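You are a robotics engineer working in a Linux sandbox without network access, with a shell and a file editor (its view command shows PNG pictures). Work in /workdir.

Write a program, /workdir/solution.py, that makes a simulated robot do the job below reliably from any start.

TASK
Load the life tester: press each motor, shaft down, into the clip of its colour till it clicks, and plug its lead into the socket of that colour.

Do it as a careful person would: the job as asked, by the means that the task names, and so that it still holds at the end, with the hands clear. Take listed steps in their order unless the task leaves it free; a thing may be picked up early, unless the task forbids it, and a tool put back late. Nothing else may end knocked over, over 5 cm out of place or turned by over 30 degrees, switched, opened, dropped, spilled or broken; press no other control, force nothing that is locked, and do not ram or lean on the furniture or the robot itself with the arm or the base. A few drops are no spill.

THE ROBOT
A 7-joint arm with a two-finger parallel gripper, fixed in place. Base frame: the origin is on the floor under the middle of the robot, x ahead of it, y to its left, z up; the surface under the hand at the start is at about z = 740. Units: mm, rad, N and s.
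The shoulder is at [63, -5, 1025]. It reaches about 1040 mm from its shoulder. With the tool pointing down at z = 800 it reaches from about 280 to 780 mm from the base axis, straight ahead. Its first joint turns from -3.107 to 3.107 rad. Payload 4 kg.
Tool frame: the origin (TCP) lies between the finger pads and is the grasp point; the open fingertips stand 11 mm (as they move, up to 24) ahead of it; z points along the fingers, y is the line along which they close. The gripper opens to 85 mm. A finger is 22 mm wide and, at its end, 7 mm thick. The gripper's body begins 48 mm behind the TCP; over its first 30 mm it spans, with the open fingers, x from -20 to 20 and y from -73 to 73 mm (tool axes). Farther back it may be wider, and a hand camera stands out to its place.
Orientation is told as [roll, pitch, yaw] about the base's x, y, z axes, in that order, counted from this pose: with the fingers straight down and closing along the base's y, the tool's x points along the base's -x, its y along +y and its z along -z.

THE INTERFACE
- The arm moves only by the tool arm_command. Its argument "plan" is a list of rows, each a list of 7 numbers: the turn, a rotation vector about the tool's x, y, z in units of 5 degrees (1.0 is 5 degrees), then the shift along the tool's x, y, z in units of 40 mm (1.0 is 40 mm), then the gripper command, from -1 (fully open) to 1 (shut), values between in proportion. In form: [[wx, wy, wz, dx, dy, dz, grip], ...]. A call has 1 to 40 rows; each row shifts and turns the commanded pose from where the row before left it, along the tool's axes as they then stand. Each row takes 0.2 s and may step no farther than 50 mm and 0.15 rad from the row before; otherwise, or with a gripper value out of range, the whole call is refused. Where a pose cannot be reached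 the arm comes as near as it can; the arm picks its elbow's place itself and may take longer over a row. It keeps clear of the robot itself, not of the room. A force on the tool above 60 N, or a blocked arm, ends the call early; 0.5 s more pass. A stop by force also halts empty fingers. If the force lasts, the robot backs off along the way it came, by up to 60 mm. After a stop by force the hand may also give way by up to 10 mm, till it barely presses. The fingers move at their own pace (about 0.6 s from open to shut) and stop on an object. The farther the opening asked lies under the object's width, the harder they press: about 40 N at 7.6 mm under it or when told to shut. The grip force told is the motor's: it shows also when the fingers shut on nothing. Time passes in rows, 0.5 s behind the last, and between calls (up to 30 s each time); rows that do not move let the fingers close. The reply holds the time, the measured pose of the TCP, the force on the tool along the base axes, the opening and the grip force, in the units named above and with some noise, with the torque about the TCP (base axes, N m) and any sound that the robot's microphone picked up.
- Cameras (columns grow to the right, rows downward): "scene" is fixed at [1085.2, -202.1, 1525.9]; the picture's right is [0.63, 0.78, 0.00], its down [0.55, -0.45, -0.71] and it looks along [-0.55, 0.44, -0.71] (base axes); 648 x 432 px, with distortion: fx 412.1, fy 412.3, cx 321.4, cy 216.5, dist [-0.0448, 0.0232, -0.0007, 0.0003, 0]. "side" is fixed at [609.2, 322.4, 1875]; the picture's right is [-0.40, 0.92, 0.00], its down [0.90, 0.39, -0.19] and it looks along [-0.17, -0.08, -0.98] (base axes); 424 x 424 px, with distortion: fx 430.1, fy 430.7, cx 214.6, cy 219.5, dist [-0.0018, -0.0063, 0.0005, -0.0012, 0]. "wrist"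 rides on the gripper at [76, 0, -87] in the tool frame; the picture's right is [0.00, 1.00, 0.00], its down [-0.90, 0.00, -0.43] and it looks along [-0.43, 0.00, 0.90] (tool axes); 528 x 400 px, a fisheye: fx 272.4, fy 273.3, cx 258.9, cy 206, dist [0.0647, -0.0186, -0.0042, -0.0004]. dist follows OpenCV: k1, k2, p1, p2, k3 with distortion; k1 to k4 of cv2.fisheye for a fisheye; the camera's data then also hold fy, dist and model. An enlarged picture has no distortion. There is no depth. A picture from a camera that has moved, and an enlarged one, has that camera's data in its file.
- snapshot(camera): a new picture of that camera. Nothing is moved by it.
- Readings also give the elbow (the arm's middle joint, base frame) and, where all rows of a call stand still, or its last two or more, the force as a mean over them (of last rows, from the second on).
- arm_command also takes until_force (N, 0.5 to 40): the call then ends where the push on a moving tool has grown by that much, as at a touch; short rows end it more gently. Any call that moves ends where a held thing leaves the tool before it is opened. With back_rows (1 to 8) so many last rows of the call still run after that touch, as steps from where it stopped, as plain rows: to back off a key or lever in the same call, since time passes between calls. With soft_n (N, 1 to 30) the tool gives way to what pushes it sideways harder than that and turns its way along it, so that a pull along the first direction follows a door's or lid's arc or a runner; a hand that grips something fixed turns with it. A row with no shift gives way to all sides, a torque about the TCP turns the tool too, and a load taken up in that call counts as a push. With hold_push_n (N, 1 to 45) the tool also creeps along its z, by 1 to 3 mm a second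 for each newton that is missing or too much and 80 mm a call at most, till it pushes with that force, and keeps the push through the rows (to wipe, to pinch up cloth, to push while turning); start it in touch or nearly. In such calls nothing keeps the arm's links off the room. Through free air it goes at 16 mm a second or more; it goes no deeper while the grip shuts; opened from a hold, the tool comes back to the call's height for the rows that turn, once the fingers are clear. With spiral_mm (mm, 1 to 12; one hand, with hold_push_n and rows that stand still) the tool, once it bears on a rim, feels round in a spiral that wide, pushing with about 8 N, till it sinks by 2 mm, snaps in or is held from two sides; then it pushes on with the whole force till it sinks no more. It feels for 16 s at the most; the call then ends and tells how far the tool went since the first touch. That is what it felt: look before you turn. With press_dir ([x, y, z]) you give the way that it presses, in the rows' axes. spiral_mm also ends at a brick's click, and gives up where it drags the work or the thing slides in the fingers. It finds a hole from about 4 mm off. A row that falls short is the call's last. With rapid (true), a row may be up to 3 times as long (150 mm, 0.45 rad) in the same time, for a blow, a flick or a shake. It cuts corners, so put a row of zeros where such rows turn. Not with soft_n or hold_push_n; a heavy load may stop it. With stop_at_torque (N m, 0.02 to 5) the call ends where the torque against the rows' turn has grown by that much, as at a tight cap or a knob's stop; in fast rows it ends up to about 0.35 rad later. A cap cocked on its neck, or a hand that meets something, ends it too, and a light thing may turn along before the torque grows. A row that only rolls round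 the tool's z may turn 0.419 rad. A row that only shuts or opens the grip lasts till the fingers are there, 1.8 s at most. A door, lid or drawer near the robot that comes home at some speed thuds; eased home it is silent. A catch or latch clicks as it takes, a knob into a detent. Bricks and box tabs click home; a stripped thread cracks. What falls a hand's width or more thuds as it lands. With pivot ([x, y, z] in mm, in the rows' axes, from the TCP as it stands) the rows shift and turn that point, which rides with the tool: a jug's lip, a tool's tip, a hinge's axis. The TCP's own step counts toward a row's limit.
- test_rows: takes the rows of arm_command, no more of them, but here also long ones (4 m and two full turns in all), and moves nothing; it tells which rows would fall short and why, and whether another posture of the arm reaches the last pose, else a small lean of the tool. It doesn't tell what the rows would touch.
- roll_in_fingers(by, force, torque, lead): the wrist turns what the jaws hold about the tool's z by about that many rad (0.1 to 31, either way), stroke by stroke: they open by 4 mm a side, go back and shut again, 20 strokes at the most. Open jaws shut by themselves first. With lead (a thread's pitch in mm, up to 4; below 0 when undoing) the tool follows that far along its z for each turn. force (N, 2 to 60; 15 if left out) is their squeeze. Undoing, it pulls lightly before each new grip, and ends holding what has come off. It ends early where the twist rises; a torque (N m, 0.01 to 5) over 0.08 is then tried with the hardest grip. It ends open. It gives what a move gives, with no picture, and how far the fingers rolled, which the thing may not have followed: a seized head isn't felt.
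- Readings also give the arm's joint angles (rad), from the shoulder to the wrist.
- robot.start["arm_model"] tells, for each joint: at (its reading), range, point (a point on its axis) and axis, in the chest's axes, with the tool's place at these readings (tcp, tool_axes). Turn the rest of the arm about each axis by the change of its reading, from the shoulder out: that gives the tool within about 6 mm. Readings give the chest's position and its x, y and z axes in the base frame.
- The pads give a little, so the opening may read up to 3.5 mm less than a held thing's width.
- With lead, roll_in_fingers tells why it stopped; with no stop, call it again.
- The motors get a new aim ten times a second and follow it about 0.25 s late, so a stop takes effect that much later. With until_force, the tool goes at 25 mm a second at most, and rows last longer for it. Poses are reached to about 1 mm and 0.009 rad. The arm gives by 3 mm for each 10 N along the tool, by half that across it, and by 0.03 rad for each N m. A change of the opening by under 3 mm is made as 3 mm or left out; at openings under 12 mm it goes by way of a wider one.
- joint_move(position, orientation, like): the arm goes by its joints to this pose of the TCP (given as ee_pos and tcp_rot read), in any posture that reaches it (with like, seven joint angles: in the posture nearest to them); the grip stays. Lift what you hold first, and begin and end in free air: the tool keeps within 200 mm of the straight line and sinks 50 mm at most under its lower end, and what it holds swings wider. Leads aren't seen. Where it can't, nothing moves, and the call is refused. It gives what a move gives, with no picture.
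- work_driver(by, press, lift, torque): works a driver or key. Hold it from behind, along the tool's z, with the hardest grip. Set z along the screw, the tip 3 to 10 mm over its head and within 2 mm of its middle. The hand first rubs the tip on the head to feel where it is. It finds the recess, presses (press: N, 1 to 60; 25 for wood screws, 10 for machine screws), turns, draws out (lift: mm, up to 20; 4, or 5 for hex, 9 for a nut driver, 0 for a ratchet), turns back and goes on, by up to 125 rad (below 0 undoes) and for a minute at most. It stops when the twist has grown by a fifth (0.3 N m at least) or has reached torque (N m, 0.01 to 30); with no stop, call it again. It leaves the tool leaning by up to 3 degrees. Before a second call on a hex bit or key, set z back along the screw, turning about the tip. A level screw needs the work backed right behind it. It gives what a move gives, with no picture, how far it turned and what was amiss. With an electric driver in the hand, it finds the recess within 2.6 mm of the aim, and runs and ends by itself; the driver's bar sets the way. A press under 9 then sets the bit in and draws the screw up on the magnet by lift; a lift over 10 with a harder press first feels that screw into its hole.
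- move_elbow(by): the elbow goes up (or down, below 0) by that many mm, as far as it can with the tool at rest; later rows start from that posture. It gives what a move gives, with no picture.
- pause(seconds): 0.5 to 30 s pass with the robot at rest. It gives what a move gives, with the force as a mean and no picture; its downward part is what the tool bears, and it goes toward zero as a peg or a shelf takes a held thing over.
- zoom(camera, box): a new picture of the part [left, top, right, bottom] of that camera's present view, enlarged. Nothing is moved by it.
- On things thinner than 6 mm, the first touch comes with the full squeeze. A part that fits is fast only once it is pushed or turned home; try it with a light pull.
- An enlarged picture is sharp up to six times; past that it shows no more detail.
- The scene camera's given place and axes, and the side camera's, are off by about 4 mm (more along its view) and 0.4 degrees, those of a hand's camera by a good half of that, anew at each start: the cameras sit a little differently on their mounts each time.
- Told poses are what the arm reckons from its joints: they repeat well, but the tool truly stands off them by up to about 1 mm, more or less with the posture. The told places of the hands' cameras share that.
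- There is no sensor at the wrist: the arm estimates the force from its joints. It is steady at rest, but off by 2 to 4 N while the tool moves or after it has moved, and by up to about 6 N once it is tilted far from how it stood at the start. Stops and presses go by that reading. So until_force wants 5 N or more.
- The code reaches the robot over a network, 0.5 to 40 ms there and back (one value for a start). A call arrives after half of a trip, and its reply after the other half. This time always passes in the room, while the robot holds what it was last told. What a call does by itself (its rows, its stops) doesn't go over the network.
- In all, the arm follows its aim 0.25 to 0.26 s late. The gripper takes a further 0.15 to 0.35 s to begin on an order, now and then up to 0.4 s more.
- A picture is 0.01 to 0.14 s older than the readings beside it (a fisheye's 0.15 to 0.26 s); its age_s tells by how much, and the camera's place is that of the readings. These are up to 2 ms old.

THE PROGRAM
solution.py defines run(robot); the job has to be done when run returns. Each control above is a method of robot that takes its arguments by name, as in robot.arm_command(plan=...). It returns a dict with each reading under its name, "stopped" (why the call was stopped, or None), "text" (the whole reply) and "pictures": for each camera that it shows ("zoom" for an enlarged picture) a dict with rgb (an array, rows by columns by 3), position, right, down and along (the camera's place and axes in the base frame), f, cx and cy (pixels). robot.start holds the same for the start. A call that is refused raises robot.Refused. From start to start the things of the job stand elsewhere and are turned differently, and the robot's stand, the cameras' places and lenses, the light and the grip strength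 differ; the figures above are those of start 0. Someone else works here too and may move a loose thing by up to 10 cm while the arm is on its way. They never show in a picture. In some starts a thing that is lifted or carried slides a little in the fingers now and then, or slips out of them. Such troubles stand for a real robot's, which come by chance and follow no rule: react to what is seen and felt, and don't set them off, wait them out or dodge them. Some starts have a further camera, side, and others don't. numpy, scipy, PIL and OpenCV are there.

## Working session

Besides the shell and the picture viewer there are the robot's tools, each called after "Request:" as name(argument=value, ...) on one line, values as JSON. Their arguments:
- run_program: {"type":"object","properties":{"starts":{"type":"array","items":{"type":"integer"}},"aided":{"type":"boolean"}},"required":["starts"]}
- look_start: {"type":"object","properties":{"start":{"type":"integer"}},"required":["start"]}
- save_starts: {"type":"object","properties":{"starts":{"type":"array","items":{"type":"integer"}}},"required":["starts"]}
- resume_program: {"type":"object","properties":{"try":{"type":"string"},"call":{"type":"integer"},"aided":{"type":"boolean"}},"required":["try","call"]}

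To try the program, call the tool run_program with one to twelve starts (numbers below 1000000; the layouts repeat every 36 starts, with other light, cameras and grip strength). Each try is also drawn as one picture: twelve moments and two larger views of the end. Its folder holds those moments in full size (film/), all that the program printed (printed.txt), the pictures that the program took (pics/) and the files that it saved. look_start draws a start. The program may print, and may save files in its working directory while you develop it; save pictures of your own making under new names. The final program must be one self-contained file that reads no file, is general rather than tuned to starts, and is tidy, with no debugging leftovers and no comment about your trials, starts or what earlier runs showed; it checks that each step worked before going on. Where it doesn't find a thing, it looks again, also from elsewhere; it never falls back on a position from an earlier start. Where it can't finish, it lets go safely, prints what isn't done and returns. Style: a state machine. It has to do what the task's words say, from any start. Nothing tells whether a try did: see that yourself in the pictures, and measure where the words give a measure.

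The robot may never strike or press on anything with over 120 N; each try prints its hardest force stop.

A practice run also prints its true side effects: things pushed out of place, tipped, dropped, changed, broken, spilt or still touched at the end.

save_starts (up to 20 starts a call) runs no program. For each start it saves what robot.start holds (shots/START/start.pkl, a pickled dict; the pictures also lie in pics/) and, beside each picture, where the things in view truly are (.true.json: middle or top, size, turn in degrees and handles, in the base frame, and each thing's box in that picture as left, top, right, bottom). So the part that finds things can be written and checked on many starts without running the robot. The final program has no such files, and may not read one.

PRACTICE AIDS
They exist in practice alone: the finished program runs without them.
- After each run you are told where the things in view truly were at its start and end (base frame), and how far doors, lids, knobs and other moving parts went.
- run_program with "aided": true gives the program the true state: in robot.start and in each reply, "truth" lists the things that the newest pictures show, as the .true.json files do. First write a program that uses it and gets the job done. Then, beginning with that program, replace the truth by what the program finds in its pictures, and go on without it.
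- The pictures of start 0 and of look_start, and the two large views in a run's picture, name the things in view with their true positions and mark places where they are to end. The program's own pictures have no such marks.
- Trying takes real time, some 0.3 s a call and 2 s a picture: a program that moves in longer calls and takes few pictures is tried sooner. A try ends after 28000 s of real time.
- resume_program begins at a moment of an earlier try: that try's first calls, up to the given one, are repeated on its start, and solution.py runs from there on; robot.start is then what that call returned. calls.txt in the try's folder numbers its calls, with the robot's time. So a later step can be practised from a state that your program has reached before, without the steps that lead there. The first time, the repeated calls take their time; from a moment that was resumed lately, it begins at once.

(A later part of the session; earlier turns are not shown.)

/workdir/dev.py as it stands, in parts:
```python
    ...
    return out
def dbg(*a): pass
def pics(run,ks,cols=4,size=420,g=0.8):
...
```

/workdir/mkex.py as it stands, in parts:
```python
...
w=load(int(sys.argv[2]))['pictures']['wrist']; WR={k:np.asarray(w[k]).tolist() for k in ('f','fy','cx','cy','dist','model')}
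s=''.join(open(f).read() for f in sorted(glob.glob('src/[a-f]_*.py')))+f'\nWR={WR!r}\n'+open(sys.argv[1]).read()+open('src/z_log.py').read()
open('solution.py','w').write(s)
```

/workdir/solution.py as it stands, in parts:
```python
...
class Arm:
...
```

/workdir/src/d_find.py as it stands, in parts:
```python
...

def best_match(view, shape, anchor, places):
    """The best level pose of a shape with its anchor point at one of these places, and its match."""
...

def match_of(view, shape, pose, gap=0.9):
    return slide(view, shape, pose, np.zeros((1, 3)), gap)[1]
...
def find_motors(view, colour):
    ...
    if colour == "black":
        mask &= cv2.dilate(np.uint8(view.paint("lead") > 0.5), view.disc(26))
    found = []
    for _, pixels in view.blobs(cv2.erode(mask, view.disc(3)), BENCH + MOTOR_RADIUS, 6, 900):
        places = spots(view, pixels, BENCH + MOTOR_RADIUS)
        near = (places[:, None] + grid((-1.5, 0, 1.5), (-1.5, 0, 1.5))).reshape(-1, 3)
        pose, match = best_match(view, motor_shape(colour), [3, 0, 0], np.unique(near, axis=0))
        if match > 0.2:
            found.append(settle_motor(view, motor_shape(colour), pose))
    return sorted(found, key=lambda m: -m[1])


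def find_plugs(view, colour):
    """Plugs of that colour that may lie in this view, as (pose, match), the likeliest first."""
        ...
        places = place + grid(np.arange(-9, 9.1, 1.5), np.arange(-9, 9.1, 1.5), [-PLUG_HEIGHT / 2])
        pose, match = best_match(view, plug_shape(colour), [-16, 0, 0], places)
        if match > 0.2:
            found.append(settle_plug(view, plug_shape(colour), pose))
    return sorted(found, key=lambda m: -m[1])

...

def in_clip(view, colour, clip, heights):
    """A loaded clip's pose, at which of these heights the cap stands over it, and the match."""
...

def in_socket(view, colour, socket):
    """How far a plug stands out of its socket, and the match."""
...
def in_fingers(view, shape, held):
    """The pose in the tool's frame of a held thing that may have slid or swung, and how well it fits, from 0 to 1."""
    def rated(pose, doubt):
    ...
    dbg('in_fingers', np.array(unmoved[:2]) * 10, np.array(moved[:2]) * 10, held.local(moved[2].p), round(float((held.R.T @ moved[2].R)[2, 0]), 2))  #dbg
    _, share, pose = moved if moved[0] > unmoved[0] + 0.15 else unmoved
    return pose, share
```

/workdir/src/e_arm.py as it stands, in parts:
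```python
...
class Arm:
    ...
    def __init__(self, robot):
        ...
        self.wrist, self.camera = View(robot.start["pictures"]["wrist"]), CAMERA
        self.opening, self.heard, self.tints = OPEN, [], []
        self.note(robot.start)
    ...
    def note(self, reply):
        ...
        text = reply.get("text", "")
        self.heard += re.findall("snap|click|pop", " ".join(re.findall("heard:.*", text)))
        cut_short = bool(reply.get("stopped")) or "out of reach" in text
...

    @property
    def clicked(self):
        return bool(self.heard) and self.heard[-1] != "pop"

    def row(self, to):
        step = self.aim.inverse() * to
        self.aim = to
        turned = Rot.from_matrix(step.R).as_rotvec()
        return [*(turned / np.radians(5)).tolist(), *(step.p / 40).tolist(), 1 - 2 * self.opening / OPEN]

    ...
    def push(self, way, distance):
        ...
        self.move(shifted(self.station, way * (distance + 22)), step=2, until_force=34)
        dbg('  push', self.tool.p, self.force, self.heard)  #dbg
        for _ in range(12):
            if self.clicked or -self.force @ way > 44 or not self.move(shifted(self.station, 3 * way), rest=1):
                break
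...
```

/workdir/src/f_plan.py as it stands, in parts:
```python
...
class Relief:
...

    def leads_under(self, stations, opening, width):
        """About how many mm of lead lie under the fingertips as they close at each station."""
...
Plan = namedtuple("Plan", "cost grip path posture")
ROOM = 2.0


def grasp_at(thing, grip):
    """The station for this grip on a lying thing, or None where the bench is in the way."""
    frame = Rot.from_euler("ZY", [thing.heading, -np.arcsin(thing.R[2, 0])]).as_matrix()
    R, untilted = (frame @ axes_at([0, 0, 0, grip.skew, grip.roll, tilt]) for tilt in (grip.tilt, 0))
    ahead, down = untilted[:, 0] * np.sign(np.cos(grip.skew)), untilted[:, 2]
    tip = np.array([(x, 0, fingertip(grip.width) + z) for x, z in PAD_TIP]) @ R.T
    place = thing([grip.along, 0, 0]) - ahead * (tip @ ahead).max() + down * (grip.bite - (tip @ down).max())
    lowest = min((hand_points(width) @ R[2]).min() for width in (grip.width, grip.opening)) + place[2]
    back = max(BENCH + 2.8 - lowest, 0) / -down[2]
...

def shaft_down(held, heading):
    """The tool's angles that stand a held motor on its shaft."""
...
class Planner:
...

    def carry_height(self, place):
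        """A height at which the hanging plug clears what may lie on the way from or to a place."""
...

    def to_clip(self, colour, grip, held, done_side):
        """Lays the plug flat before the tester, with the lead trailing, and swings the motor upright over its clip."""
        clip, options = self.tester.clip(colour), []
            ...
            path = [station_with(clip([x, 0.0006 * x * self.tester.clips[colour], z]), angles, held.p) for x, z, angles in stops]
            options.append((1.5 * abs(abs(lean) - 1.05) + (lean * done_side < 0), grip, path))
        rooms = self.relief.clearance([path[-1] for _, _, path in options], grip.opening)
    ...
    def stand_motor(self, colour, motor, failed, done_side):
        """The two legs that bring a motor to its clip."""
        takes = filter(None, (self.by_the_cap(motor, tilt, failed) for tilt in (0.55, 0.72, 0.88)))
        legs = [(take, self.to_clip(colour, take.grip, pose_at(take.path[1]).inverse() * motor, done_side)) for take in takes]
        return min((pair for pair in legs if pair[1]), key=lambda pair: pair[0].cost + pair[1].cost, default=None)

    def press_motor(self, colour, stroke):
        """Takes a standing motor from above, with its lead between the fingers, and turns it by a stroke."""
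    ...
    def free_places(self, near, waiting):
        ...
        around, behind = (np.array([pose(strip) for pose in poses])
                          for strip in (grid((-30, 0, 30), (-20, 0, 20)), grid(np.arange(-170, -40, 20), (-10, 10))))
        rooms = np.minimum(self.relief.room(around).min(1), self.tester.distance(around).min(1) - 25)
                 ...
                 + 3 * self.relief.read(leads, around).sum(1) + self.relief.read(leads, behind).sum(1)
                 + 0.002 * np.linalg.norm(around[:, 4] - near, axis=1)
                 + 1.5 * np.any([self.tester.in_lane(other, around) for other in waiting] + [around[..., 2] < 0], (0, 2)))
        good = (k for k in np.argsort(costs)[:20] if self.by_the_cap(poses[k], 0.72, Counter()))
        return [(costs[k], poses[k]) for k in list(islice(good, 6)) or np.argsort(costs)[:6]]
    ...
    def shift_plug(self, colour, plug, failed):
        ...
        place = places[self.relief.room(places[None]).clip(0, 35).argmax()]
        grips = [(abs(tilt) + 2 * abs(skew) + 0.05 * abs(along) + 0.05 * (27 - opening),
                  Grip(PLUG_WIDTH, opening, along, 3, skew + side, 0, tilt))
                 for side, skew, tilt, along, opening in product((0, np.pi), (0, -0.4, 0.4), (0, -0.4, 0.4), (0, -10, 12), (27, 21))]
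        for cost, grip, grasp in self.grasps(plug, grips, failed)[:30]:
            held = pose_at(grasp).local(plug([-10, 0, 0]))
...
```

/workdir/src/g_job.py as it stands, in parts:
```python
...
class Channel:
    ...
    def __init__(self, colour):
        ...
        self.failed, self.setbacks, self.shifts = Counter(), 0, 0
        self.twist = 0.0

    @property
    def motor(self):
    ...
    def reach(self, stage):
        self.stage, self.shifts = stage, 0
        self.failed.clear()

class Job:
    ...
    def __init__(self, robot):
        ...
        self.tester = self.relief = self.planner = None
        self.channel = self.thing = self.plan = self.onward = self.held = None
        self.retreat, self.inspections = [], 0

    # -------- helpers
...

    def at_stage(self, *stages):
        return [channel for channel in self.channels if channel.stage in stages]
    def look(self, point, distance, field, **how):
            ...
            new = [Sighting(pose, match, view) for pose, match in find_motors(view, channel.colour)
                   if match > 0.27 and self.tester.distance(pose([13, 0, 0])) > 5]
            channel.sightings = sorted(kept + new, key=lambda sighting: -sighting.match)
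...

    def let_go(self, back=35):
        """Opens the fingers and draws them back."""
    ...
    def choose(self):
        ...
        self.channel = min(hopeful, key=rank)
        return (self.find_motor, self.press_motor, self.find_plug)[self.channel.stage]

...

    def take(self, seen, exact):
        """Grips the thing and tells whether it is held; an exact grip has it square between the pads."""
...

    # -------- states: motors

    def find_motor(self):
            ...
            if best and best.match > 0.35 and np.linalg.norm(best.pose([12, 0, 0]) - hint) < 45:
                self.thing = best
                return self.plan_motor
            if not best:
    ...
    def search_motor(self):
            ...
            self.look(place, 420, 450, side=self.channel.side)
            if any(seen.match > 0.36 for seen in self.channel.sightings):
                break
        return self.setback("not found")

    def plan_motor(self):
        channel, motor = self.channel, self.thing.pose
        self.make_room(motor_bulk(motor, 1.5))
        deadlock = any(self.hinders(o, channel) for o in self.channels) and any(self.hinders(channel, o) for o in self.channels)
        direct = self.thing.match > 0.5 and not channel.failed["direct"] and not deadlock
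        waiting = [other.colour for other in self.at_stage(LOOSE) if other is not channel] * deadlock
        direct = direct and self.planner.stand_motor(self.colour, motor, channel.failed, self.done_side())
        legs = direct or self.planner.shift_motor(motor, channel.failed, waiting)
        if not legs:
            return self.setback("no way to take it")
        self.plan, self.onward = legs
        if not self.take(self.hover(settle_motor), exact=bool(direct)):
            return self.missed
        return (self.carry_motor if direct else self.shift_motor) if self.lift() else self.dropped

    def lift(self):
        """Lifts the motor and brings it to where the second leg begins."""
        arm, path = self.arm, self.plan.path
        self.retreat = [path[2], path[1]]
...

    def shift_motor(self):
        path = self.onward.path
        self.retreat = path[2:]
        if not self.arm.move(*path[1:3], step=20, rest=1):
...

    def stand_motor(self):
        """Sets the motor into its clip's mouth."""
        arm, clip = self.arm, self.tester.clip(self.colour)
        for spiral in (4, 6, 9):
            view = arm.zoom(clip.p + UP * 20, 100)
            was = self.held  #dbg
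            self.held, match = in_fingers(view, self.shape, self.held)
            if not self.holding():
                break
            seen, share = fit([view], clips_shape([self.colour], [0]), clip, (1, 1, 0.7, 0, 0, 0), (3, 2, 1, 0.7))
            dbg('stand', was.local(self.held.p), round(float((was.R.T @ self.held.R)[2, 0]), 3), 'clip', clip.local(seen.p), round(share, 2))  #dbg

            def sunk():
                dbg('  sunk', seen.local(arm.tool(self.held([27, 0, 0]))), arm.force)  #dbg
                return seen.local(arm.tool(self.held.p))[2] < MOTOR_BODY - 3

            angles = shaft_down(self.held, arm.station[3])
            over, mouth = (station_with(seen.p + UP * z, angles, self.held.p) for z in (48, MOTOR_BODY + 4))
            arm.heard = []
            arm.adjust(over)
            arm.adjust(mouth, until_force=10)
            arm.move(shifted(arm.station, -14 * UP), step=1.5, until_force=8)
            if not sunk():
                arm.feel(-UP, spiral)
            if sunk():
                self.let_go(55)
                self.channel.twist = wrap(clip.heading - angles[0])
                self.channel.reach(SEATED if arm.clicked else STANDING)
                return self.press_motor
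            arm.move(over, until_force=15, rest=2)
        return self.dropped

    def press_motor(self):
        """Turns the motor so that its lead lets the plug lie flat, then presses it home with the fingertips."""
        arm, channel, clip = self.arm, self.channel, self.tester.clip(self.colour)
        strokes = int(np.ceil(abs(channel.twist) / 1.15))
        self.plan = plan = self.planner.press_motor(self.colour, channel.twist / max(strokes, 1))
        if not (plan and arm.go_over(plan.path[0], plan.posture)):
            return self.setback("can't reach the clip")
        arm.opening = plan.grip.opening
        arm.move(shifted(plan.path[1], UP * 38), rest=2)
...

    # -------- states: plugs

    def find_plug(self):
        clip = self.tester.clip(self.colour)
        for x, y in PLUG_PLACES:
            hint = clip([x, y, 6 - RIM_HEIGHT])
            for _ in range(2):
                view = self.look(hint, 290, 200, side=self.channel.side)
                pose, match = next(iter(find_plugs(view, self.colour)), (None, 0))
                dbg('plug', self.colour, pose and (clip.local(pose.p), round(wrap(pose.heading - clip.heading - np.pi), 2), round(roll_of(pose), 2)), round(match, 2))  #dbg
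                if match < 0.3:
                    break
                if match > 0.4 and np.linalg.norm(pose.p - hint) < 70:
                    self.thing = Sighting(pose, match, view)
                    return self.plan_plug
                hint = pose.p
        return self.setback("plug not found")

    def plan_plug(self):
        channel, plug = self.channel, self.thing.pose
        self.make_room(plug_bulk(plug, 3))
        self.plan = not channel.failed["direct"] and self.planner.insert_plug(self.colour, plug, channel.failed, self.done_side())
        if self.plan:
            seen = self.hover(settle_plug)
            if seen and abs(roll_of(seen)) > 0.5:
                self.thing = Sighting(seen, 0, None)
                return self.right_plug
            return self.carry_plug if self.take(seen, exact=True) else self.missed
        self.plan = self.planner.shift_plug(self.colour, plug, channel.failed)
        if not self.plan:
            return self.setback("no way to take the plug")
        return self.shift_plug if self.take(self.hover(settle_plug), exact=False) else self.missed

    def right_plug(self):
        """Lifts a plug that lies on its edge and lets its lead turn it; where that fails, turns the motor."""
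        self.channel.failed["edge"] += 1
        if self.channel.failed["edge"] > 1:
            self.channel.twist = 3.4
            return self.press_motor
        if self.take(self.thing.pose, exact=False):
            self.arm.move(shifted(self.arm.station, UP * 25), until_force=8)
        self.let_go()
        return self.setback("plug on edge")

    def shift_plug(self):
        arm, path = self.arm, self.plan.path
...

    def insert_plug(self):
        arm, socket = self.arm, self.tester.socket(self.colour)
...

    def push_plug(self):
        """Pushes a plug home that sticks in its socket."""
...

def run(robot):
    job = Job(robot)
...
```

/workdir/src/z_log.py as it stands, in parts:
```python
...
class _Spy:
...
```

```bash
cd /workdir && python - <<'E'
def sub(s,a,b,n=1):
    assert s.count(a)>=1,a
    return s.replace(a,b) if n==0 else s.replace(a,b,n)
def cut(s,a,b,new):
    i=s.index(a); j=s.index(b,i) if b else len(s)
    return s[:i]+new+s[j:]
# ---- finding
p='src/d_find.py'; s=open(p).read()
s=cut(s,'def best_match','def match_of','''def best_matches(view, shape, anchor, places):
    """The best level pose of a shape with its anchor point at one of these places, and the best that faces the other way."""
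    middle, turns = places.mean(0), [turn(UP * heading) for heading in np.arange(24) * np.pi / 12]
    matches = sorted((slide(view, shape, Pose(middle - R @ anchor, R), places - middle, gap=1.4) for R in turns),
                     key=lambda one: -one[1])
    reverse = next(one for one in matches if one[0].R[:, 0] @ matches[0][0].R[:, 0] < -0.5)
    return [pose for pose, match in (matches[0], reverse) if match > max(0.2, 0.6 * matches[0][1])]


''')
s=sub(s,'''        pose, match = best_match(view, motor_shape(colour), [3, 0, 0], np.unique(near, axis=0))
        if match > 0.2:
            found.append(settle_motor(view, motor_shape(colour), pose))
''','''        poses = best_matches(view, shape, [3, 0, 0], np.unique(near, axis=0))
        found += sorted((settle_motor(view, shape, pose) for pose in poses), key=lambda one: -one[1])[:1]
''')
s=sub(s,'''view.disc(26))
    found = []
''','''view.disc(26))
    shape, found = motor_shape(colour), []
''')
s=sub(s,'''        pose, match = best_match(view, plug_shape(colour), [-16, 0, 0], places)
        if match > 0.2:
            found.append(settle_plug(view, plug_shape(colour), pose))
''','''        found += [settle_plug(view, shape, pose) for pose in best_matches(view, shape, [-16, 0, 0], places)]
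''')
s=sub(s,'''& white
    found = []
''','''& white
    shape, found = plug_shape(colour), []
''')
s=sub(s,'key=lambda m: -m[1]','key=lambda one: -one[1]',0)
s=sub(s,'''    """The pose in the tool's frame of a held thing that may have slid or swung, and how well it fits, from 0 to 1."""''',
'''    """The pose in the tool's frame of a held thing that may have slid or swung, if it can be made out."""''')
s=sub(s,'''    _, share, pose = moved if moved[0] > unmoved[0] + 0.15 else unmoved
    return pose, share
''','''    if moved[0] > unmoved[0] + 0.15:
        return moved[2] if moved[1] > 0.55 else None
    return unmoved[2] if unmoved[1] > 0.35 else None
''')
open(p,'w').write(s)
# ---- arm
p='src/e_arm.py'; s=open(p).read()
s=sub(s,'self.opening, self.heard, self.tints = OPEN, [], []','self.opening, self.heard, self.tints = OPEN, Counter(), []')
s=sub(s,'''        self.heard += re.findall("snap|click|pop", " ".join(re.findall("heard:.*", text)))''','''        self.heard.update(re.findall("snap|click|pop", " ".join(re.findall("heard:.*", text)).replace("snap", "click")))''')
s=s.replace('"snap|click|pop", " "','"click|pop", " "')
s=cut(s,'    @property\n    def clicked','    def row','''    @property
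    def clicked(self):
        return self.heard["click"] > 0

    def listen(self):
        """Forgets the clicks heard so far."""
        self.heard["click"] = 0

''')
s=sub(s,'for _ in range(12):\n            if self.clicked or -self.force @ way > 44','for _ in range(14):\n            if self.clicked or -self.force @ way > 47')
s=s.replace(', self.heard)  #dbg',', self.clicked)  #dbg')
open(p,'w').write(s)
# ---- planning
p='src/f_plan.py'; s=open(p).read()
s=sub(s,'''    @property
    def parts(self):''','''    def on_bench(self, point):
        return (np.abs(self.pose.local(point)[:2]) < (370, 620)).all() and self.distance(point) > 5

    @property
    def parts(self):''')
s=sub(s,'''    def leads_under(self''','''    def lead_side(self, motor):
        """To which side a lying motor's lead bends from the cap: from -1 (right) to 1 (left)."""
        left, right = (self.read(self.leads, motor(grid(np.arange(-24, 27, 2), side * np.arange(9, 28, 2)))[None]).sum()
                       for side in (1, -1))
        return np.clip((left - right) / 20, -1, 1)

    def leads_under(self''')
s=sub(s,'''def shaft_down(''','''def pads_reach(held, width):
    """How far along a held thing the pads reach."""
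    points = held.local(pads_shape(width).edges[0])
    return points[np.abs(points[:, 2]) < 24, 0].max(initial=-np.inf)


def shaft_down(''')
s=sub(s,'''    def to_clip(self, colour, grip, held, done_side):
        """Lays the plug flat before the tester, with the lead trailing, and swings the motor upright over its clip."""''',
'''    def to_clip(self, colour, grip, held, side):
        """Lays the plug flat before the tester, then swings the motor upright over its clip, best leaning to that side."""''')
s=sub(s,'(lean * done_side < 0), grip, path))','max(-np.sign(lean) * side, 0), grip, path))')
s=sub(s,'''        """The two legs that bring a motor to its clip."""
''','''        """The two legs that bring a motor to its clip, where a bend of its lead has to face the front."""
        side = 0.8 * done_side - 3 * self.relief.lead_side(motor)
        dbg('lead side', round(float(self.relief.lead_side(motor)), 2), done_side)  #dbg
''')
s=sub(s,'inverse() * motor, done_side))','inverse() * motor, side))')
s=sub(s,'def press_motor(self, colour, stroke)','def turn_motor(self, colour, stroke)')
s=cut(s,'    def shift_motor','    def insert_plug','''    def shift(self, thing, grips, failed, waiting, facing, stops):
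        """The two legs that take a thing in any way and lay its motor down in the open, with the lead drawn out.

        The thing is to face so far from the motor's heading, and comes down by these stops: along that heading, and in height.
        """
        grasps = self.grasps(thing, grips, failed)
        take = self.pick_up([next(o for o in grasps if o[1][4:] == angles) for angles in {grip[4:] for _, grip, _ in grasps}])
        if not take:
            return None
        held, options = pose_at(take.path[1]).local(thing.p), []
        for (cost, place), lean in product(self.free_places(thing.p, waiting), (1, 0)):
            angles = np.array([place.heading + facing + take.grip.skew, *take.path[1][4:]])
            path = [station_with(place([x, 0, z - MOTOR_RADIUS]), angles * [1, share, share], held)
                    for (x, z), share in zip([(stops[0][0], self.carry_height(place.p) - BENCH), *stops], (lean, lean, 1, 1))]
            options.append((cost + 0.3 * (1 - lean), take.grip, path))
        put = self.best(options)
        return put and (take, put)

    def shift_motor(self, motor, failed, waiting):
        return self.shift(motor, MOTOR_GRIPS, failed, waiting, 0, [(-130, 200), (0, 24), (0, MOTOR_RADIUS)])

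    def hoist_motor(self, plug, failed):
        return self.shift(plug, PLUG_GRIPS, failed, [], np.pi, [(-20, 240), (-190, 30), (-190, 8)])

''')
s=sub(s,'''ROOM = 2.0
''','''ROOM = 2.0
# All grips that will do for moving a thing, with their costs.
MOTOR_GRIPS = [(2.5 * abs(skew) + 3 * abs(roll) + abs(tilt) + 0.05 * abs(along - 25) + 0.03 * (38 - opening),
                Grip(2 * MOTOR_RADIUS, opening + 14 * abs(skew), along, 6, skew + side, roll, tilt))
               for skew, side, roll, tilt, along, opening
               in product((0, -0.5, 0.5), (0, np.pi), (0, -0.25, 0.25), (0, -0.4, 0.4, -0.75, 0.75), (19, 25, 33), (38, 32))]
PLUG_GRIPS = [(abs(tilt) + 2 * abs(skew) + 0.05 * abs(along) + 0.05 * (27 - opening),
               Grip(PLUG_WIDTH, opening, along, 3, skew + side, 0, tilt))
              for side, skew, tilt, along, opening
              in product((0, np.pi), (0, -0.4, 0.4), (0, -0.4, 0.4, -0.75, 0.75), (0, -10, 12), (27, 21))]
''')
s=cut(s,'    def push_plug','    def shift_plug','''    def push_plug(self, colour, gap):
        """Comes down astride a plug that stands out of its socket by a gap, and goes behind it."""
        plug = self.tester.socket(colour).nudged([-gap, 0, 0, 0, 0, 0])
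        options = []
        for tilt in (0, -0.2, -0.4):
            grips = (Grip(PLUG_WIDTH, 25, along, 9, np.pi, 0, tilt) for along in (-6, -26))
            astride, behind = (grasp_at(plug, grip) for grip in grips)
            options.append((abs(tilt), Grip(PLUG_WIDTH, 25, -26, 9, np.pi, 0, tilt), [*approach(astride), behind]))
        return self.best(options)

    def tip_plug(self, plug, heading, first_side):
        """An arc in which a corner of the shut fingers presses a plug from its edge over to one side."""
        middle = plug([-10, 0, 0]) * [1, 1, 0] + UP * BENCH
        for side in (first_side, -first_side):
            way = side * level(plug.heading + np.pi / 2)
            arc = [station_with(middle + way * (11.3 + 16 * np.sin(angle)) + UP * (16 * np.cos(angle) - 4),
                                (heading, 0, 0), [0, 0, fingertip(0)]) for angle in np.linspace(-0.35, 0.9, 9)]
            if self.relief.clearance(arc, 0).min() > ROOM:
                return arc
        return None

''')
s=cut(s,'        grips = [(abs(tilt) + 2 * abs(skew) + 0.05 * abs(along)','        for cost, grip, grasp in self.grasps(plug, grips, failed)[:30]','')
s=sub(s,'self.grasps(plug, grips, failed)[:30]','self.grasps(plug, PLUG_GRIPS, failed)[:30]')
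open(p,'w').write(s)
# ---- job
p='src/g_job.py'; s=open(p).read()
s=sub(s,'''        self.twist = 0.0

''','''        self.twist, self.inspected, self.last_place = 0.0, False, None

''')
s=sub(s,'''        self.stage, self.shifts = stage, 0
''','''        self.stage, self.shifts, self.sightings = stage, 0, []
''')
s=sub(s,'''        self.channel = self.thing = self.plan = self.onward = self.held = None
        self.retreat, self.inspections = [], 0
''','''        self.channel = self.shape = self.thing = self.plan = self.onward = self.held = None
        self.retreat = []
''')
s=cut(s,'    @property\n    def shape','    def at_stage','')
s=sub(s,'self.tester.distance(pose([13, 0, 0])) > 5]','self.tester.on_bench(pose([13, 0, 0]))]')
s=sub(s,'(self.find_motor, self.press_motor, self.find_plug)','(self.find_motor, self.turn_motor, self.find_plug)')
s=cut(s,'    def take(','    # -------- states: motors','''    def take(self, seen, play=None):
        """Grips the thing and tells whether it is held: square between the pads, if the play of its width is given."""
        arm, grip = self.arm, self.plan.grip
        grasp = seen and grasp_at(seen, grip)
        if grasp is None:
            return False
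        arm.adjust(shifted(grasp, UP * 28))
        arm.adjust(grasp, until_force=8)
        dbg('down', arm.tool.p - grasp[:3], arm.force)  #dbg
        if arm.tool.p[2] > grasp[2] + 2.5:
            return False
        self.held = arm.tool.inverse() * seen
        arm.grip(0)
        dbg('width', arm.width)  #dbg
        if play is None:
            return self.holding() and arm.width < grip.width + 13
        across = self.held.R[:, 1]
        square = Rot.align_vectors([[0, np.sign(across[1]), 0]], [across])[0].as_matrix()
        self.held = Pose(self.held.p * [1, 0, 1], square @ self.held.R)
        return abs(arm.width - grip.width) < play

    def missed(self):
        """The grip didn't take: lets go, and makes the next try a different one."""
        self.channel.failed.update([self.plan.grip[2:]] + ["direct"] * (self.arm.opening == 0 and self.holding()))
        self.arm.grip(self.plan.grip.opening)
        return self.setback("missed")

    def see_held(self, view, furthest):
        """Finds the thing in the fingers anew; tells whether it is there with the pads not too far along it."""
        keep('held', (self.shape.paints, self.held.p, self.held.R))  #dbg
        held = self.holding() and in_fingers(view, self.shape, self.held)
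        self.held = held or self.held
        dbg('reach', held and round(pads_reach(held, self.plan.grip.width), 1))  #dbg
        return bool(held) and pads_reach(held, self.plan.grip.width) < furthest

    def set_down(self, station):
        """Lowers what is held till it touches or is there, and lets go."""
        for _ in range(3):
            height = self.arm.tool.p[2]
            if self.arm.move(station, step=10, until_force=8) or height - self.arm.tool.p[2] < 2:
                break
        self.channel.last_place = self.arm.tool(self.held.p)
        if self.channel.stage == LOOSE:
            self.channel.sightings = [Sighting(self.arm.tool * self.held, 0, None)]
        self.let_go()

    def dropped(self):
        """A carry was cut short: takes what is still held back to a free place and sets it down."""
        if self.holding():
            self.arm.move(*self.retreat[:-1], step=20, until_force=15)
        self.set_down(self.retreat[-1] if self.holding() else self.arm.station)
        return self.setback("dropped")

    def moved_aside(self):
        del self.channel.failed["direct"]
        self.channel.shifts += 1
        return self.choose if self.channel.shifts < 2 else self.setback("moved again")

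''')
s=sub(s,'''                self.thing = best
                return self.plan_motor''','''                self.thing, self.shape, channel.last_place = best, motor_shape(self.colour), hint
                return self.plan_motor''')
s=sub(s,'''            if any(seen.match > 0.36 for seen in self.channel.sightings):
                break
        return self.setback("not found")
''','''            if any(seen.match > 0.36 for seen in self.channel.sightings):
                self.channel.failed["search"] += 1
                if self.channel.failed["search"] % 3:
                    return self.find_motor
                break
        self.channel.setbacks += 1
        dbg('SETBACK', self.colour, 'not found')  #dbg
        return self.find_plug
''')
s=cut(s,'    def plan_motor','    def lift','''    def plan_motor(self):
        channel, motor = self.channel, self.thing.pose
        self.make_room(motor_bulk(motor, 1.5))
        deadlock = any(self.hinders(o, channel) for o in self.channels) and any(self.hinders(channel, o) for o in self.channels)
        direct = self.thing.match > 0.5 and not channel.failed["direct"] and not deadlock
        waiting = [other.colour for other in self.at_stage(LOOSE) if other is not channel] * deadlock
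        direct = direct and self.planner.stand_motor(self.colour, motor, channel.failed, self.done_side())
        legs = direct or self.planner.shift_motor(motor, channel.failed, waiting)
        if FORCE('hoist', channel): legs = None  #dbg
        if not legs or channel.failed["grasp"] > 2:
            return self.find_plug
        self.plan, self.onward = legs
        if not self.take(self.hover(settle_motor), 1.2 if direct else None):
            channel.failed["grasp"] += 1
            return self.missed
        return (self.carry_motor if direct else self.lay_motor) if self.lift() else self.dropped

''')
s=sub(s,'"""Lifts the motor and brings it to where the second leg begins."""','"""Lifts what is held till its lead hangs free, and brings it to where the second leg begins."""')
s=sub(s,'''    def shift_motor(self):
        path = self.onward.path
''','''    def lay_motor(self):
        path = self.onward.path
        del self.channel.failed["grasp"]
''')
s=cut(s,'    def stand_motor','    # -------- states: plugs','''    def stand_motor(self):
        """Sets the motor into its clip's mouth."""
        arm, clip = self.arm, self.tester.clip(self.colour)
        for spiral in (4, 6, 9):
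            view = arm.zoom(clip.p + UP * 20, 100)
            if not self.see_held(view, 19):
                break
            seen, share = fit([view], clips_shape([self.colour], [0]), clip, (1, 1, 0.7, 0, 0, 0), (3, 2, 1, 0.7))
            dbg('stand', 'clip', clip.local(seen.p), round(share, 2))  #dbg

            def sunk():
                x, y, z = seen.local(arm.tool(self.held([MOTOR_BODY, 0, 0])))
                dbg('  sunk', np.array([x, y, z]), arm.force)  #dbg
                return arm.clicked or (np.hypot(x, y) < 4.5 and -10.5 < z < -3.5)

            angles = shaft_down(self.held, arm.station[3])
            over, mouth, home = (station_with(seen.p + UP * z, angles, self.held.p) for z in (48, MOTOR_BODY + 4, CAP_LOOSE))
            if not self.planner.can_follow([arm.station, over, home], arm.posture, self.plan.grip.opening):
                break
            arm.listen()
            arm.adjust(over, until_force=10)
            if arm.adjust(mouth, until_force=10):
                arm.move(shifted(arm.station, -17 * UP), step=1.5, until_force=8)
            if not sunk() and self.holding():
                arm.feel(-UP, spiral)
            if sunk() and self.holding():
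                self.let_go(55)
                self.channel.twist, self.channel.last_place = wrap(clip.heading - angles[0]), clip.p
                self.channel.reach(SEATED if arm.clicked else STANDING)
                return self.turn_motor
            arm.move(over, until_force=15, rest=2)
        return self.dropped

    def turn_motor(self):
        """Takes the standing motor from above and turns the twist out of its lead."""
        arm, channel, clip = self.arm, self.channel, self.tester.clip(self.colour)
        strokes = max(int(np.ceil(abs(channel.twist) / 1.15)), 1)
        self.plan = plan = self.planner.turn_motor(self.colour, channel.twist / strokes)
        if not (plan and arm.go_over(plan.path[0], plan.posture)):
            return self.setback("can't reach the clip")
        arm.opening = plan.grip.opening
        arm.move(shifted(plan.path[1], UP * 38), rest=2)
        clip, match = in_clip(arm.zoom(clip.p + UP * 10, 85), self.colour, clip)
        dbg('in clip', self.tester.clip(self.colour).local(clip.p), round(match, 2), 'twist', round(channel.twist, 2), plan.grip[4:])  #dbg
        start, end = (on_cap(clip, CAP_LOOSE, plan.grip, station[3]) for station in plan.path[1:3])
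        above = shifted(end, UP * (plan.grip.along + 5) + 7 * np.sign(plan.grip.tilt) * level(end[3]))
        arm.adjust(shifted(start, UP * 28))
        arm.adjust(start, until_force=8)
        for left in reversed(range(strokes)):
            arm.grip(0)
            dbg('width', arm.width, arm.force)  #dbg
            if not self.holding():
                self.let_go()
                channel.reach(LOOSE)
                return self.setback("no motor in the clip")
            if FORCE('unload', channel): channel.failed["click"] = 2  #dbg
            if channel.failed["click"] > 1:
                self.held = arm.tool.inverse() * clip * stood(CAP_LOOSE)
                return self.unload_motor
            arm.adjust(end, stop_at_torque=0.8)
            arm.grip(plan.grip.opening)
            arm.adjust(start if left else above)
        channel.twist = 0.0
        return self.press_motor

    def press_motor(self):
        """Presses the motor home with the fingertips, its lead between them."""
        arm, channel = self.arm, self.channel
        arm.listen()
        arm.grip(12.5)
        arm.push(-UP, 7)
        arm.move(shifted(arm.station, UP * 5))
        self.let_go(40)
        dbg('truth', TRUTH(self.colour + ' test'), arm.clicked)  #dbg
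        if channel.stage == STANDING and not arm.clicked:
            channel.failed["click"] += 1
            return self.setback("no click")
        channel.reach(max(channel.stage, SEATED))
        return self.choose

    def unload_motor(self):
        """Pulls at a motor that gives no click: it is either fast already, or is laid down for a new try."""
        arm = self.arm
        if not (arm.move(shifted(arm.station, UP * 45), step=3, until_force=35) and self.holding()):
            self.let_go()
            self.channel.reach(SEATED)
            return self.choose
        self.channel.reach(LOOSE)
        before = shifted(arm.station, -110 * self.tester.pose.R[:, 0])
        self.retreat = [before, at_height(before, BENCH + 20)]
        return self.dropped

''')
s=cut(s,'    def find_plug','def run(robot)','''    def find_plug(self):
        """Looks round the motor for its plug."""
        channel, clip = self.channel, self.tester.clip(self.colour)
        around = channel.last_place if channel.stage == LOOSE and channel.last_place is not None else clip.p
        for x, y in PLUG_PLACES:
            hint = Pose([*around[:2], BENCH + 6], clip.R)([x, y, 0])
            for _ in range(2):
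                view = self.look(hint, 290, 200 + 30 * (channel.setbacks % 3), side=channel.side)
                found = (one for one in find_plugs(view, self.colour) if self.tester.on_bench(one[0]([-10, 0, 0])))
                pose, match = next(found, (None, 0))
                dbg('plug', self.colour, pose and (clip.local(pose.p), round(wrap(pose.heading - clip.heading - np.pi), 2), round(roll_of(pose), 2)), round(match, 2))  #dbg
                if match < 0.3:
                    break
                if match > 0.4 and np.linalg.norm(pose.p - hint) < 70:
                    self.thing, self.shape = Sighting(pose, match, view), plug_shape(self.colour)
                    self.make_room(plug_bulk(pose, 3))
                    return self.hoist_motor if channel.stage == LOOSE else self.plan_plug
                hint = pose.p
        return self.setback("plug not found")

    def hoist_motor(self):
        """Lifts a motor that the fingers can't get at by its plug."""
        legs = self.planner.hoist_motor(self.thing.pose, self.channel.failed)
        del self.channel.failed["grasp"]
        if not legs:
            return self.setback("no way to take it")
        self.plan, self.onward = legs
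        if not self.take(self.hover(settle_plug)):
            return self.missed
        return self.lay_motor if self.lift() else self.dropped

    def plan_plug(self):
        channel, plug = self.channel, self.thing.pose
        self.plan = not channel.failed["direct"] and self.planner.insert_plug(self.colour, plug, channel.failed, self.done_side())
        if self.plan:
            seen = self.hover(settle_plug)
            if seen and abs(roll_of(seen)) > 0.8:
                self.thing = Sighting(seen, 0, None)
                return self.tip_plug
            return self.carry_plug if self.take(seen, min(0.5 + 0.4 * channel.shifts, 1.3)) else self.missed
        self.plan = self.planner.shift_plug(self.colour, plug, channel.failed)
        if not self.plan:
            del channel.failed["direct"]
            return self.setback("no way to take the plug")
        return self.shift_plug if self.take(self.hover(settle_plug)) else self.missed

    def tip_plug(self):
        """Tips a plug over that lies on its edge; where that doesn't do, it is to be laid elsewhere."""
        arm, failed = self.arm, self.channel.failed
        arc = self.planner.tip_plug(self.thing.pose, arm.station[3], (1, -1, -1, 1)[failed["edge"] % 4])
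        failed["edge"] += 1
        failed["direct"] += arc is None or failed["edge"] % 3 == 0
        if arc:
            arm.opening = 0
            arm.move(shifted(arc[0], UP * 15), rest=4)
            if arm.adjust(arc[0], until_force=14):
                arm.move(*arc[1:], step=2)
            arm.move(shifted(arm.station, UP * 25), step=5)
            arm.opening = self.plan.grip.opening
        return self.choose if failed["edge"] < 3 else self.setback("plug on edge")

    def shift_plug(self):
        arm, path = self.arm, self.plan.path
        self.retreat = [path[2], path[1]]
        if not (arm.move(path[2], until_force=8) and arm.move(path[3], step=15, rest=1)):
            return self.dropped
        self.set_down(path[4])
        return self.moved_aside

    def carry_plug(self):
        arm, path = self.arm, self.plan.path
        self.retreat = [path[3], path[2], path[1]]
        if arm.move(path[2], until_force=8) and arm.move(path[3], step=15, rest=1) and arm.move(path[4], until_force=8, rest=2):
            return self.insert_plug
        return self.dropped

    def insert_plug(self):
        arm, socket = self.arm, self.tester.socket(self.colour)
        way = socket.R[:, 0]
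        for spiral in (0, 4, 7):
            view = arm.zoom(socket([-12, 0, 3]), 85)
            if not self.see_held(view, 2):
                break
            seen, share = fit([view], socket_shape(self.colour), socket, (1, 1.5, 0.2, 0, 0, 0.003), (3, 2, 1, 0.7))
            dbg('insert', 'socket', socket.local(seen.p), round(share, 2))  #dbg

            def depth():
                dbg('  entered', seen.local(arm.tool(self.held([8, 0, 0]))), arm.force)  #dbg
                return seen.local(arm.tool(self.held([PLUG_NOSE, 0, 0])))[0]

            angles = nose_level(self.held, socket.heading + np.pi)
            before, mouth = (station_with(seen([x, 0, 0]), angles, self.held.p) for x in (-18, -PLUG_NOSE - 4))
            if not self.planner.can_follow([arm.station, before, mouth], arm.posture, PLUG_WIDTH):
                break
            arm.listen()
            arm.adjust(before)
            arm.adjust(mouth)
            arm.move(shifted(arm.station, 14 * way), step=1.5, until_force=8)
            if (depth() < 1.5 or spiral) and not arm.clicked:
                arm.feel(way, spiral or 3)
            blocked = pads_reach(self.held, PLUG_WIDTH) > -1.5
            if FORCE('back', self.channel): blocked = True  #dbg
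            if depth() > 1 and not blocked:
                arm.push(way, 6)
            if arm.clicked:
                self.let_go()
                dbg('truth', TRUTH(self.colour + '-'), arm.heard)  #dbg
                self.channel.reach(PLUGGED)
                return self.choose
            if depth() > 1.5 and (spiral or blocked):
                self.let_go()
                return self.push_plug
            arm.move(before, step=10, rest=2)
        return self.dropped

    def push_plug(self):
        """Pushes a plug that sticks in its socket home from behind, its lead between the fingertips."""
        arm, way = self.arm, self.tester.pose.R[:, 0]
        self.plan = plan = self.planner.push_plug(self.colour)
        arm.listen()
        if plan and arm.go_over(plan.path[0], plan.posture):
            arm.opening = plan.grip.opening
            arm.move(shifted(plan.path[1], UP * 30), rest=2)
            arm.zoom(self.tester.socket(self.colour)([-12, 0, 3]), 85)  #dbg
            if arm.adjust(plan.path[1], until_force=8) and arm.move(plan.path[2], until_force=8):
                arm.grip(6)
                if not arm.move(shifted(arm.station, 16 * way), step=1.5, until_force=8):
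                    dbg('touch', self.tester.socket(self.colour).local(arm.tool.p))  #dbg
                    arm.push(way, 6)
                arm.move(shifted(arm.station, -3 * way))
            self.let_go()
        dbg('truth', TRUTH(self.colour + '-'), arm.heard)  #dbg
        if not arm.clicked and self.channel.stage < PLUGGED:
            return self.setback("no click")
        self.channel.reach(PLUGGED)
        return self.choose

    # -------- states: the end

    def inspect(self):
        """Looks at each finished channel once more, and takes up what has worked loose."""
        self.channel = channel = next((one for one in self.at_stage(PLUGGED) if not one.inspected), None)
        if channel is None:
            self.arm.rise()
            return None
        clip, socket = self.tester.clip(self.colour), self.tester.socket(self.colour)
        for side in (0, 1.1, -1.1):
            view = self.arm.look(socket([10, 0, 25]), 250, 130, side=side, lean=0.6 * clip.R[:, 0])
            seen, motor_match = in_clip(view, self.colour, clip)
            gap, match = in_socket(view, self.colour, Pose(socket.p + seen.p - clip.p, socket.R))
            dbg('seen', self.colour, round(motor_match, 2), round(gap, 1), round(match, 2))  #dbg
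            if match > 0.2 and gap < 2.5:
                break
        if match < 0.12:
            channel.reach(SEATED)
            return self.setback("plug out")
        channel.inspected = True
        if gap > 2.5:
            return self.push_plug
        return self.turn_motor if self.arm.heard["pop"] or motor_match < 0.4 else self.inspect


''')
open(p,'w').write(s)

p='src/f_plan.py'; s=open(p).read()
s=cut(s,'    def push_plug','    def tip_plug','''    def push_plug(self, colour):
        """Comes down astride a plug that sticks half in its socket, and goes behind it."""
        options = []
        for tilt in (0, -0.2, -0.4):
            grips = [Grip(PLUG_WIDTH, 25, along, 9, np.pi, 0, tilt) for along in (-10, -31)]
            astride, behind = (grasp_at(self.tester.socket(colour), grip) for grip in grips)
            options.append((abs(tilt), grips[0], [*approach(astride), behind]))
        return self.best(options)

''')
s=sub(s,'''    def carry_height''','''    def can_follow(self, path, posture, opening):
        """Whether the arm can go along a path from this posture, with room for the hand at its end."""
        dbg('  can', self.joints.rate([path], posture)[0] * 10, self.relief.clearance(path[-1:], opening))  #dbg
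        return self.joints.rate([path], posture)[0][0] > 0 and self.relief.clearance(path[-1:], opening)[0] > -2

    def carry_height''')
open(p,'w').write(s)
p='src/d_find.py'; s=open(p).read()
s=cut(s,'def in_clip','def in_socket','''def in_clip(view, colour, clip):
    """The pose of a clip with its motor in it, and the match."""
    steps, fits = np.arange(-4, 4.1), []
    for height in (CAP_HOME, CAP_LOOSE):
        shape = loaded_shape(colour, height)
        pose, share = fit([view], shape, slide(view, shape, clip, grid(steps, steps))[0], (1.5, 1.5, 0.5, 0, 0, 0), (2, 1, 0.7))
        fits.append((pose, (share + match_of(view, shape, pose, 0.4)) / 2))
    return max(fits, key=lambda one: one[1])


''')
open(p,'w').write(s)
p='src/z_log.py'; s=open(p).read()
s=sub(s,"def dbg(*a)","_KEEP=[]; _FORCED=set()\nFORCING={}\ndef keep(*a): _KEEP.append((len(_LOG)-1,*a))\ndef FORCE(what,ch):\n    if ch.colour in FORCING.get(what,()) and (what,ch.colour) not in _FORCED: _FORCED.add((what,ch.colour)); dbg('FORCED',what); return True\ndef dbg(*a)")
s=sub(s,"_pk.dump(_LOG,open('log.pkl','wb'));","_pk.dump(_LOG,open('log.pkl','wb')); _pk.dump(_KEEP,open('keep.pkl','wb'));")
open(p,'w').write(s)
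E
cat build.sh; ./build.sh dev; python -m pyflakes solution.py 2>&1 | head; cat t10.py | head -40 | cut -c1-200
```

```text
#!/bin/bash
# build.sh dev|final
cd /workdir
if [ "$1" = final ]; then cat src/[a-y]_*.py | grep -v '#dbg$' > solution.py; else cat src/[a-z]_*.py > solution.py; fi
python -m py_compile solution.py && wc -l solution.py
1793 solution.py
python3.13: No module named pyflakes
exec(open('dev.py').read())
def setup(L):
    V=views(L); v=V[0]; row=clip_row(v); T=rough_tester(row)
    order=sorted(row[1],key=lambda c:-T.local(row[1][c])[1]); sh=clips_shape(order,SLOTS)
    T,_=slide(v,sh,T,grid(np.arange(-8,8.1),np.arange(-8,8.1))); T,_=fit([v],sh,T,(3,3,3,0,0,0.02),(3,2,1,.7))
    te=Tester(T,dict(zip(order,SLOTS)),dict(zip(order,SLOTS))); R=Relief(te)
    return V,te,R,Planner(Joints(L[0][2]),te,R)
def body(p,g=0): return p(block((-g,27+g),(-12.3-g,12.3+g),(-12,12)))
ims=[]
for run in sys.argv[1:]:
    L=readlog(run); V,te,R,P=setup(L); M={}
    t=time.time()
    for v in V:
        R.note(v)
    for v in V[6:]:
        for c in COLOURS:
            for p,m in find_motors(v,c)[:1]:
                if m>M.get(c,(0,.33))[1] and te.distance(p.p)>0: M[c]=(p,m)
    print(run,round(time.time()-t,1))
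    im=cv2.applyColorMap(np.uint8(np.clip(R.heights*8,0,255)),cv2.COLORMAP_VIRIDIS)[...,::-1].copy(); im[R.leads>0]=(255,0,0)
    for c,(p,m) in M.items():
        t=time.time(); R.prepare(body(p,1.5),[body(q) for d,(q,_) in M.items() if d!=c],[])
        pl=P.stand_motor(c,p,Counter(),1); kind='direct'
        if pl is None: pl=P.shift_motor(p,Counter(),[]); kind='shift'
        print(' ',c,'r',int(np.hypot(*p.p[:2])),kind,pl and (round(float(pl[0].cost),1),round(float(pl[1].cost),1),np.array(pl[0].grip[1:]),round(float(wrap(pl[1].path[-1][3]-te.pose.heading-np.pi)),2
        a,b=R.pixels(p([[0,0,0],[38,0,0]])).astype(int); cv2.line(im,tuple(a),tuple(b),(255,255,255),2)
        if pl and kind=='shift': cv2.circle(im,tuple(R.pixels(pl.path[-1][:3]).astype(int)),5,(255,0,255),1)
    ims.append(im[::-1,::-1])
sheet(ims,3,labels=sys.argv[1:])
```

```bash
cd /workdir && python - <<'E'
def sub(s,a,b,n=1):
    assert s.count(a)>=1,a
    return s.replace(a,b) if n==0 else s.replace(a,b,n)
p='src/g_job.py'; s=open(p).read()
s=sub(s,'''        if not legs or channel.failed["grasp"] > 2:
            return self.find_plug
        self.plan, self.onward = legs
        if not self.take(self.hover(settle_motor), 1.2 if direct else None):
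            channel.failed["grasp"] += 1
            return self.missed
''','''        channel.failed["grasp"] += 1
        if not legs or channel.failed["grasp"] % 4 == 0:
            return self.find_plug
        self.plan, self.onward = legs
        if not self.take(self.hover(settle_motor), 1.2 if direct else None):
            return self.missed
        del channel.failed["grasp"]
''')
s=sub(s,'''        del self.channel.failed["grasp"]
''','',0)
s=sub(s,'self.planner.can_follow([arm.station, over, home], arm.posture, self.plan.grip.opening)','self.can_follow(over, home)')
s=sub(s,'self.planner.can_follow([arm.station, before, mouth], arm.posture, PLUG_WIDTH)','self.can_follow(before, mouth)')
s=sub(s,'''    def let_go(''','''    def can_follow(self, *path):
        """Whether the arm can go on along a path, with room for the hand at its end."""
        spare, _ = self.arm.joints.rate([[station_of(self.arm.aim, path[0][3]), *path]], self.arm.posture)
        room = self.relief.clearance(path[-1:], self.plan.grip.width)
        dbg('  can', spare * 10, room)  #dbg
        return spare[0] > 0 and room[0] > -2

    def let_go(''')
open(p,'w').write(s)
p='src/f_plan.py'; s=open(p).read()
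i=s.index('    def can_follow'); j=s.index('    def carry_height'); s=s[:i]+s[j:]
s=sub(s,'grid(np.arange(-170, -40, 20), (-10, 10))','grid(np.arange(-190, -40, 20), (-10, 10))')
s=sub(s,'''                 + 0.002 * np.linalg.norm(around[:, 4] - near, axis=1)
''','''                 + 0.002 * np.linalg.norm(around[:, 4] - near, axis=1)
                 + 0.05 * np.maximum(-270 - self.tester.pose.local(behind)[..., 0].min(1), 0)
''')
open(p,'w').write(s)
E
cat > build.sh <<'E'
#!/bin/bash
# build.sh dev [FORCING dict] | final
cd /workdir
if [ "$1" = final ]; then cat src/[a-y]_*.py | grep -v '#dbg$' > solution.py; else cat src/[a-z]_*.py > solution.py; [ -n "$2" ] && echo "FORCING=$2" >> solution.py; fi
python -m py_compile solution.py && wc -l solution.py
E
cat > t15.py <<'E'
exec(open('/workdir/dev.py').read())
L=readlog('020_start0'); V={v.k:v for v in views(L)}
v=V[6]; row=clip_row(v); T=rough_tester(row)
order=sorted(row[1],key=lambda c:-T.local(row[1][c])[1]); te=Tester(T,dict(zip(order,SLOTS)),dict(zip(order,SLOTS))); R=Relief(te); P=Planner(Joints(L[0][2]),te,R)
for k,c in ((27,'black'),(169,'orange'),(235,'blue'),(255,'blue'),(393,'green'),(573,'yellow'),(669,'red'),(687,'red')):
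    R.note(V[k]); t=time.time(); F=find_motors(V[k],c); p,m=F[0]
    print(k,c,round(p.heading,2),round(m,2),'side',R.lead_side(p),'%.1fs'%(time.time()-t))
R.note(V[288]); p,m=find_plugs(V[288],'blue')[0]; R.prepare(plug_bulk(p,3),[],[]); t=time.time()
a,b=P.hoist_motor(p,Counter()); print(m,a.grip,np.array(a.path),np.array(b.path),time.time()-t)
pl=P.push_plug('blue'); print(te.socket('blue').local(np.array(pl.path)[:,:3]))
print(P.tip_plug(p,p.heading+np.pi,1)[0])
E
python t15.py; sed -i "s/^def dbg(\*a): pass/def dbg(*a): pass\ndef keep(*a): pass/" dev.py
```

```text
27 black 1.39 0.61 side -0.8383301 0.5s
169 orange 2.81 0.71 side 0.43061525 0.2s
235 blue 2.18 0.73 side 1.0 0.2s
255 blue -1.22 0.71 side 0.1199707 0.2s
393 green 2.74 0.72 side 1.0 0.2s
573 yellow 1.69 0.69 side 0.5666016 0.2s
669 red -1.71 0.73 side 1.0 0.2s
687 red -0.42 0.72 side 1.0 0.2s
0.9241206645965576 Grip(width=15.0, opening=27, along=0, bite=3, skew=0, roll=0, tilt=0) [[ 534.95  173.56  930.78   -2.54    0.     -0.02]
 [ 534.95  173.56  767.28   -2.54    0.     -0.02]
 [ 534.95  173.56  837.28   -2.54    0.     -0.02]
 [ 534.95  173.56 1010.     -2.54    0.     -0.02]
 [ 534.95  173.56 1040.     -2.54    0.     -0.02]] [[ 519.9   137.5  1051.17    1.88    0.     -0.02]
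 [ 519.9   137.5  1001.17    1.88    0.     -0.02]
 [ 467.73  299.3   791.17    1.88    0.     -0.02]
 [ 467.73  299.3   769.17    1.88    0.     -0.02]] 0.30878615379333496
[[-21.    -0.   162.5 ]
 [-21.    -0.    14.96]
 [-42.    -0.    14.96]]
[537.76 168.43 774.74   0.6    0.     0.  ]
```

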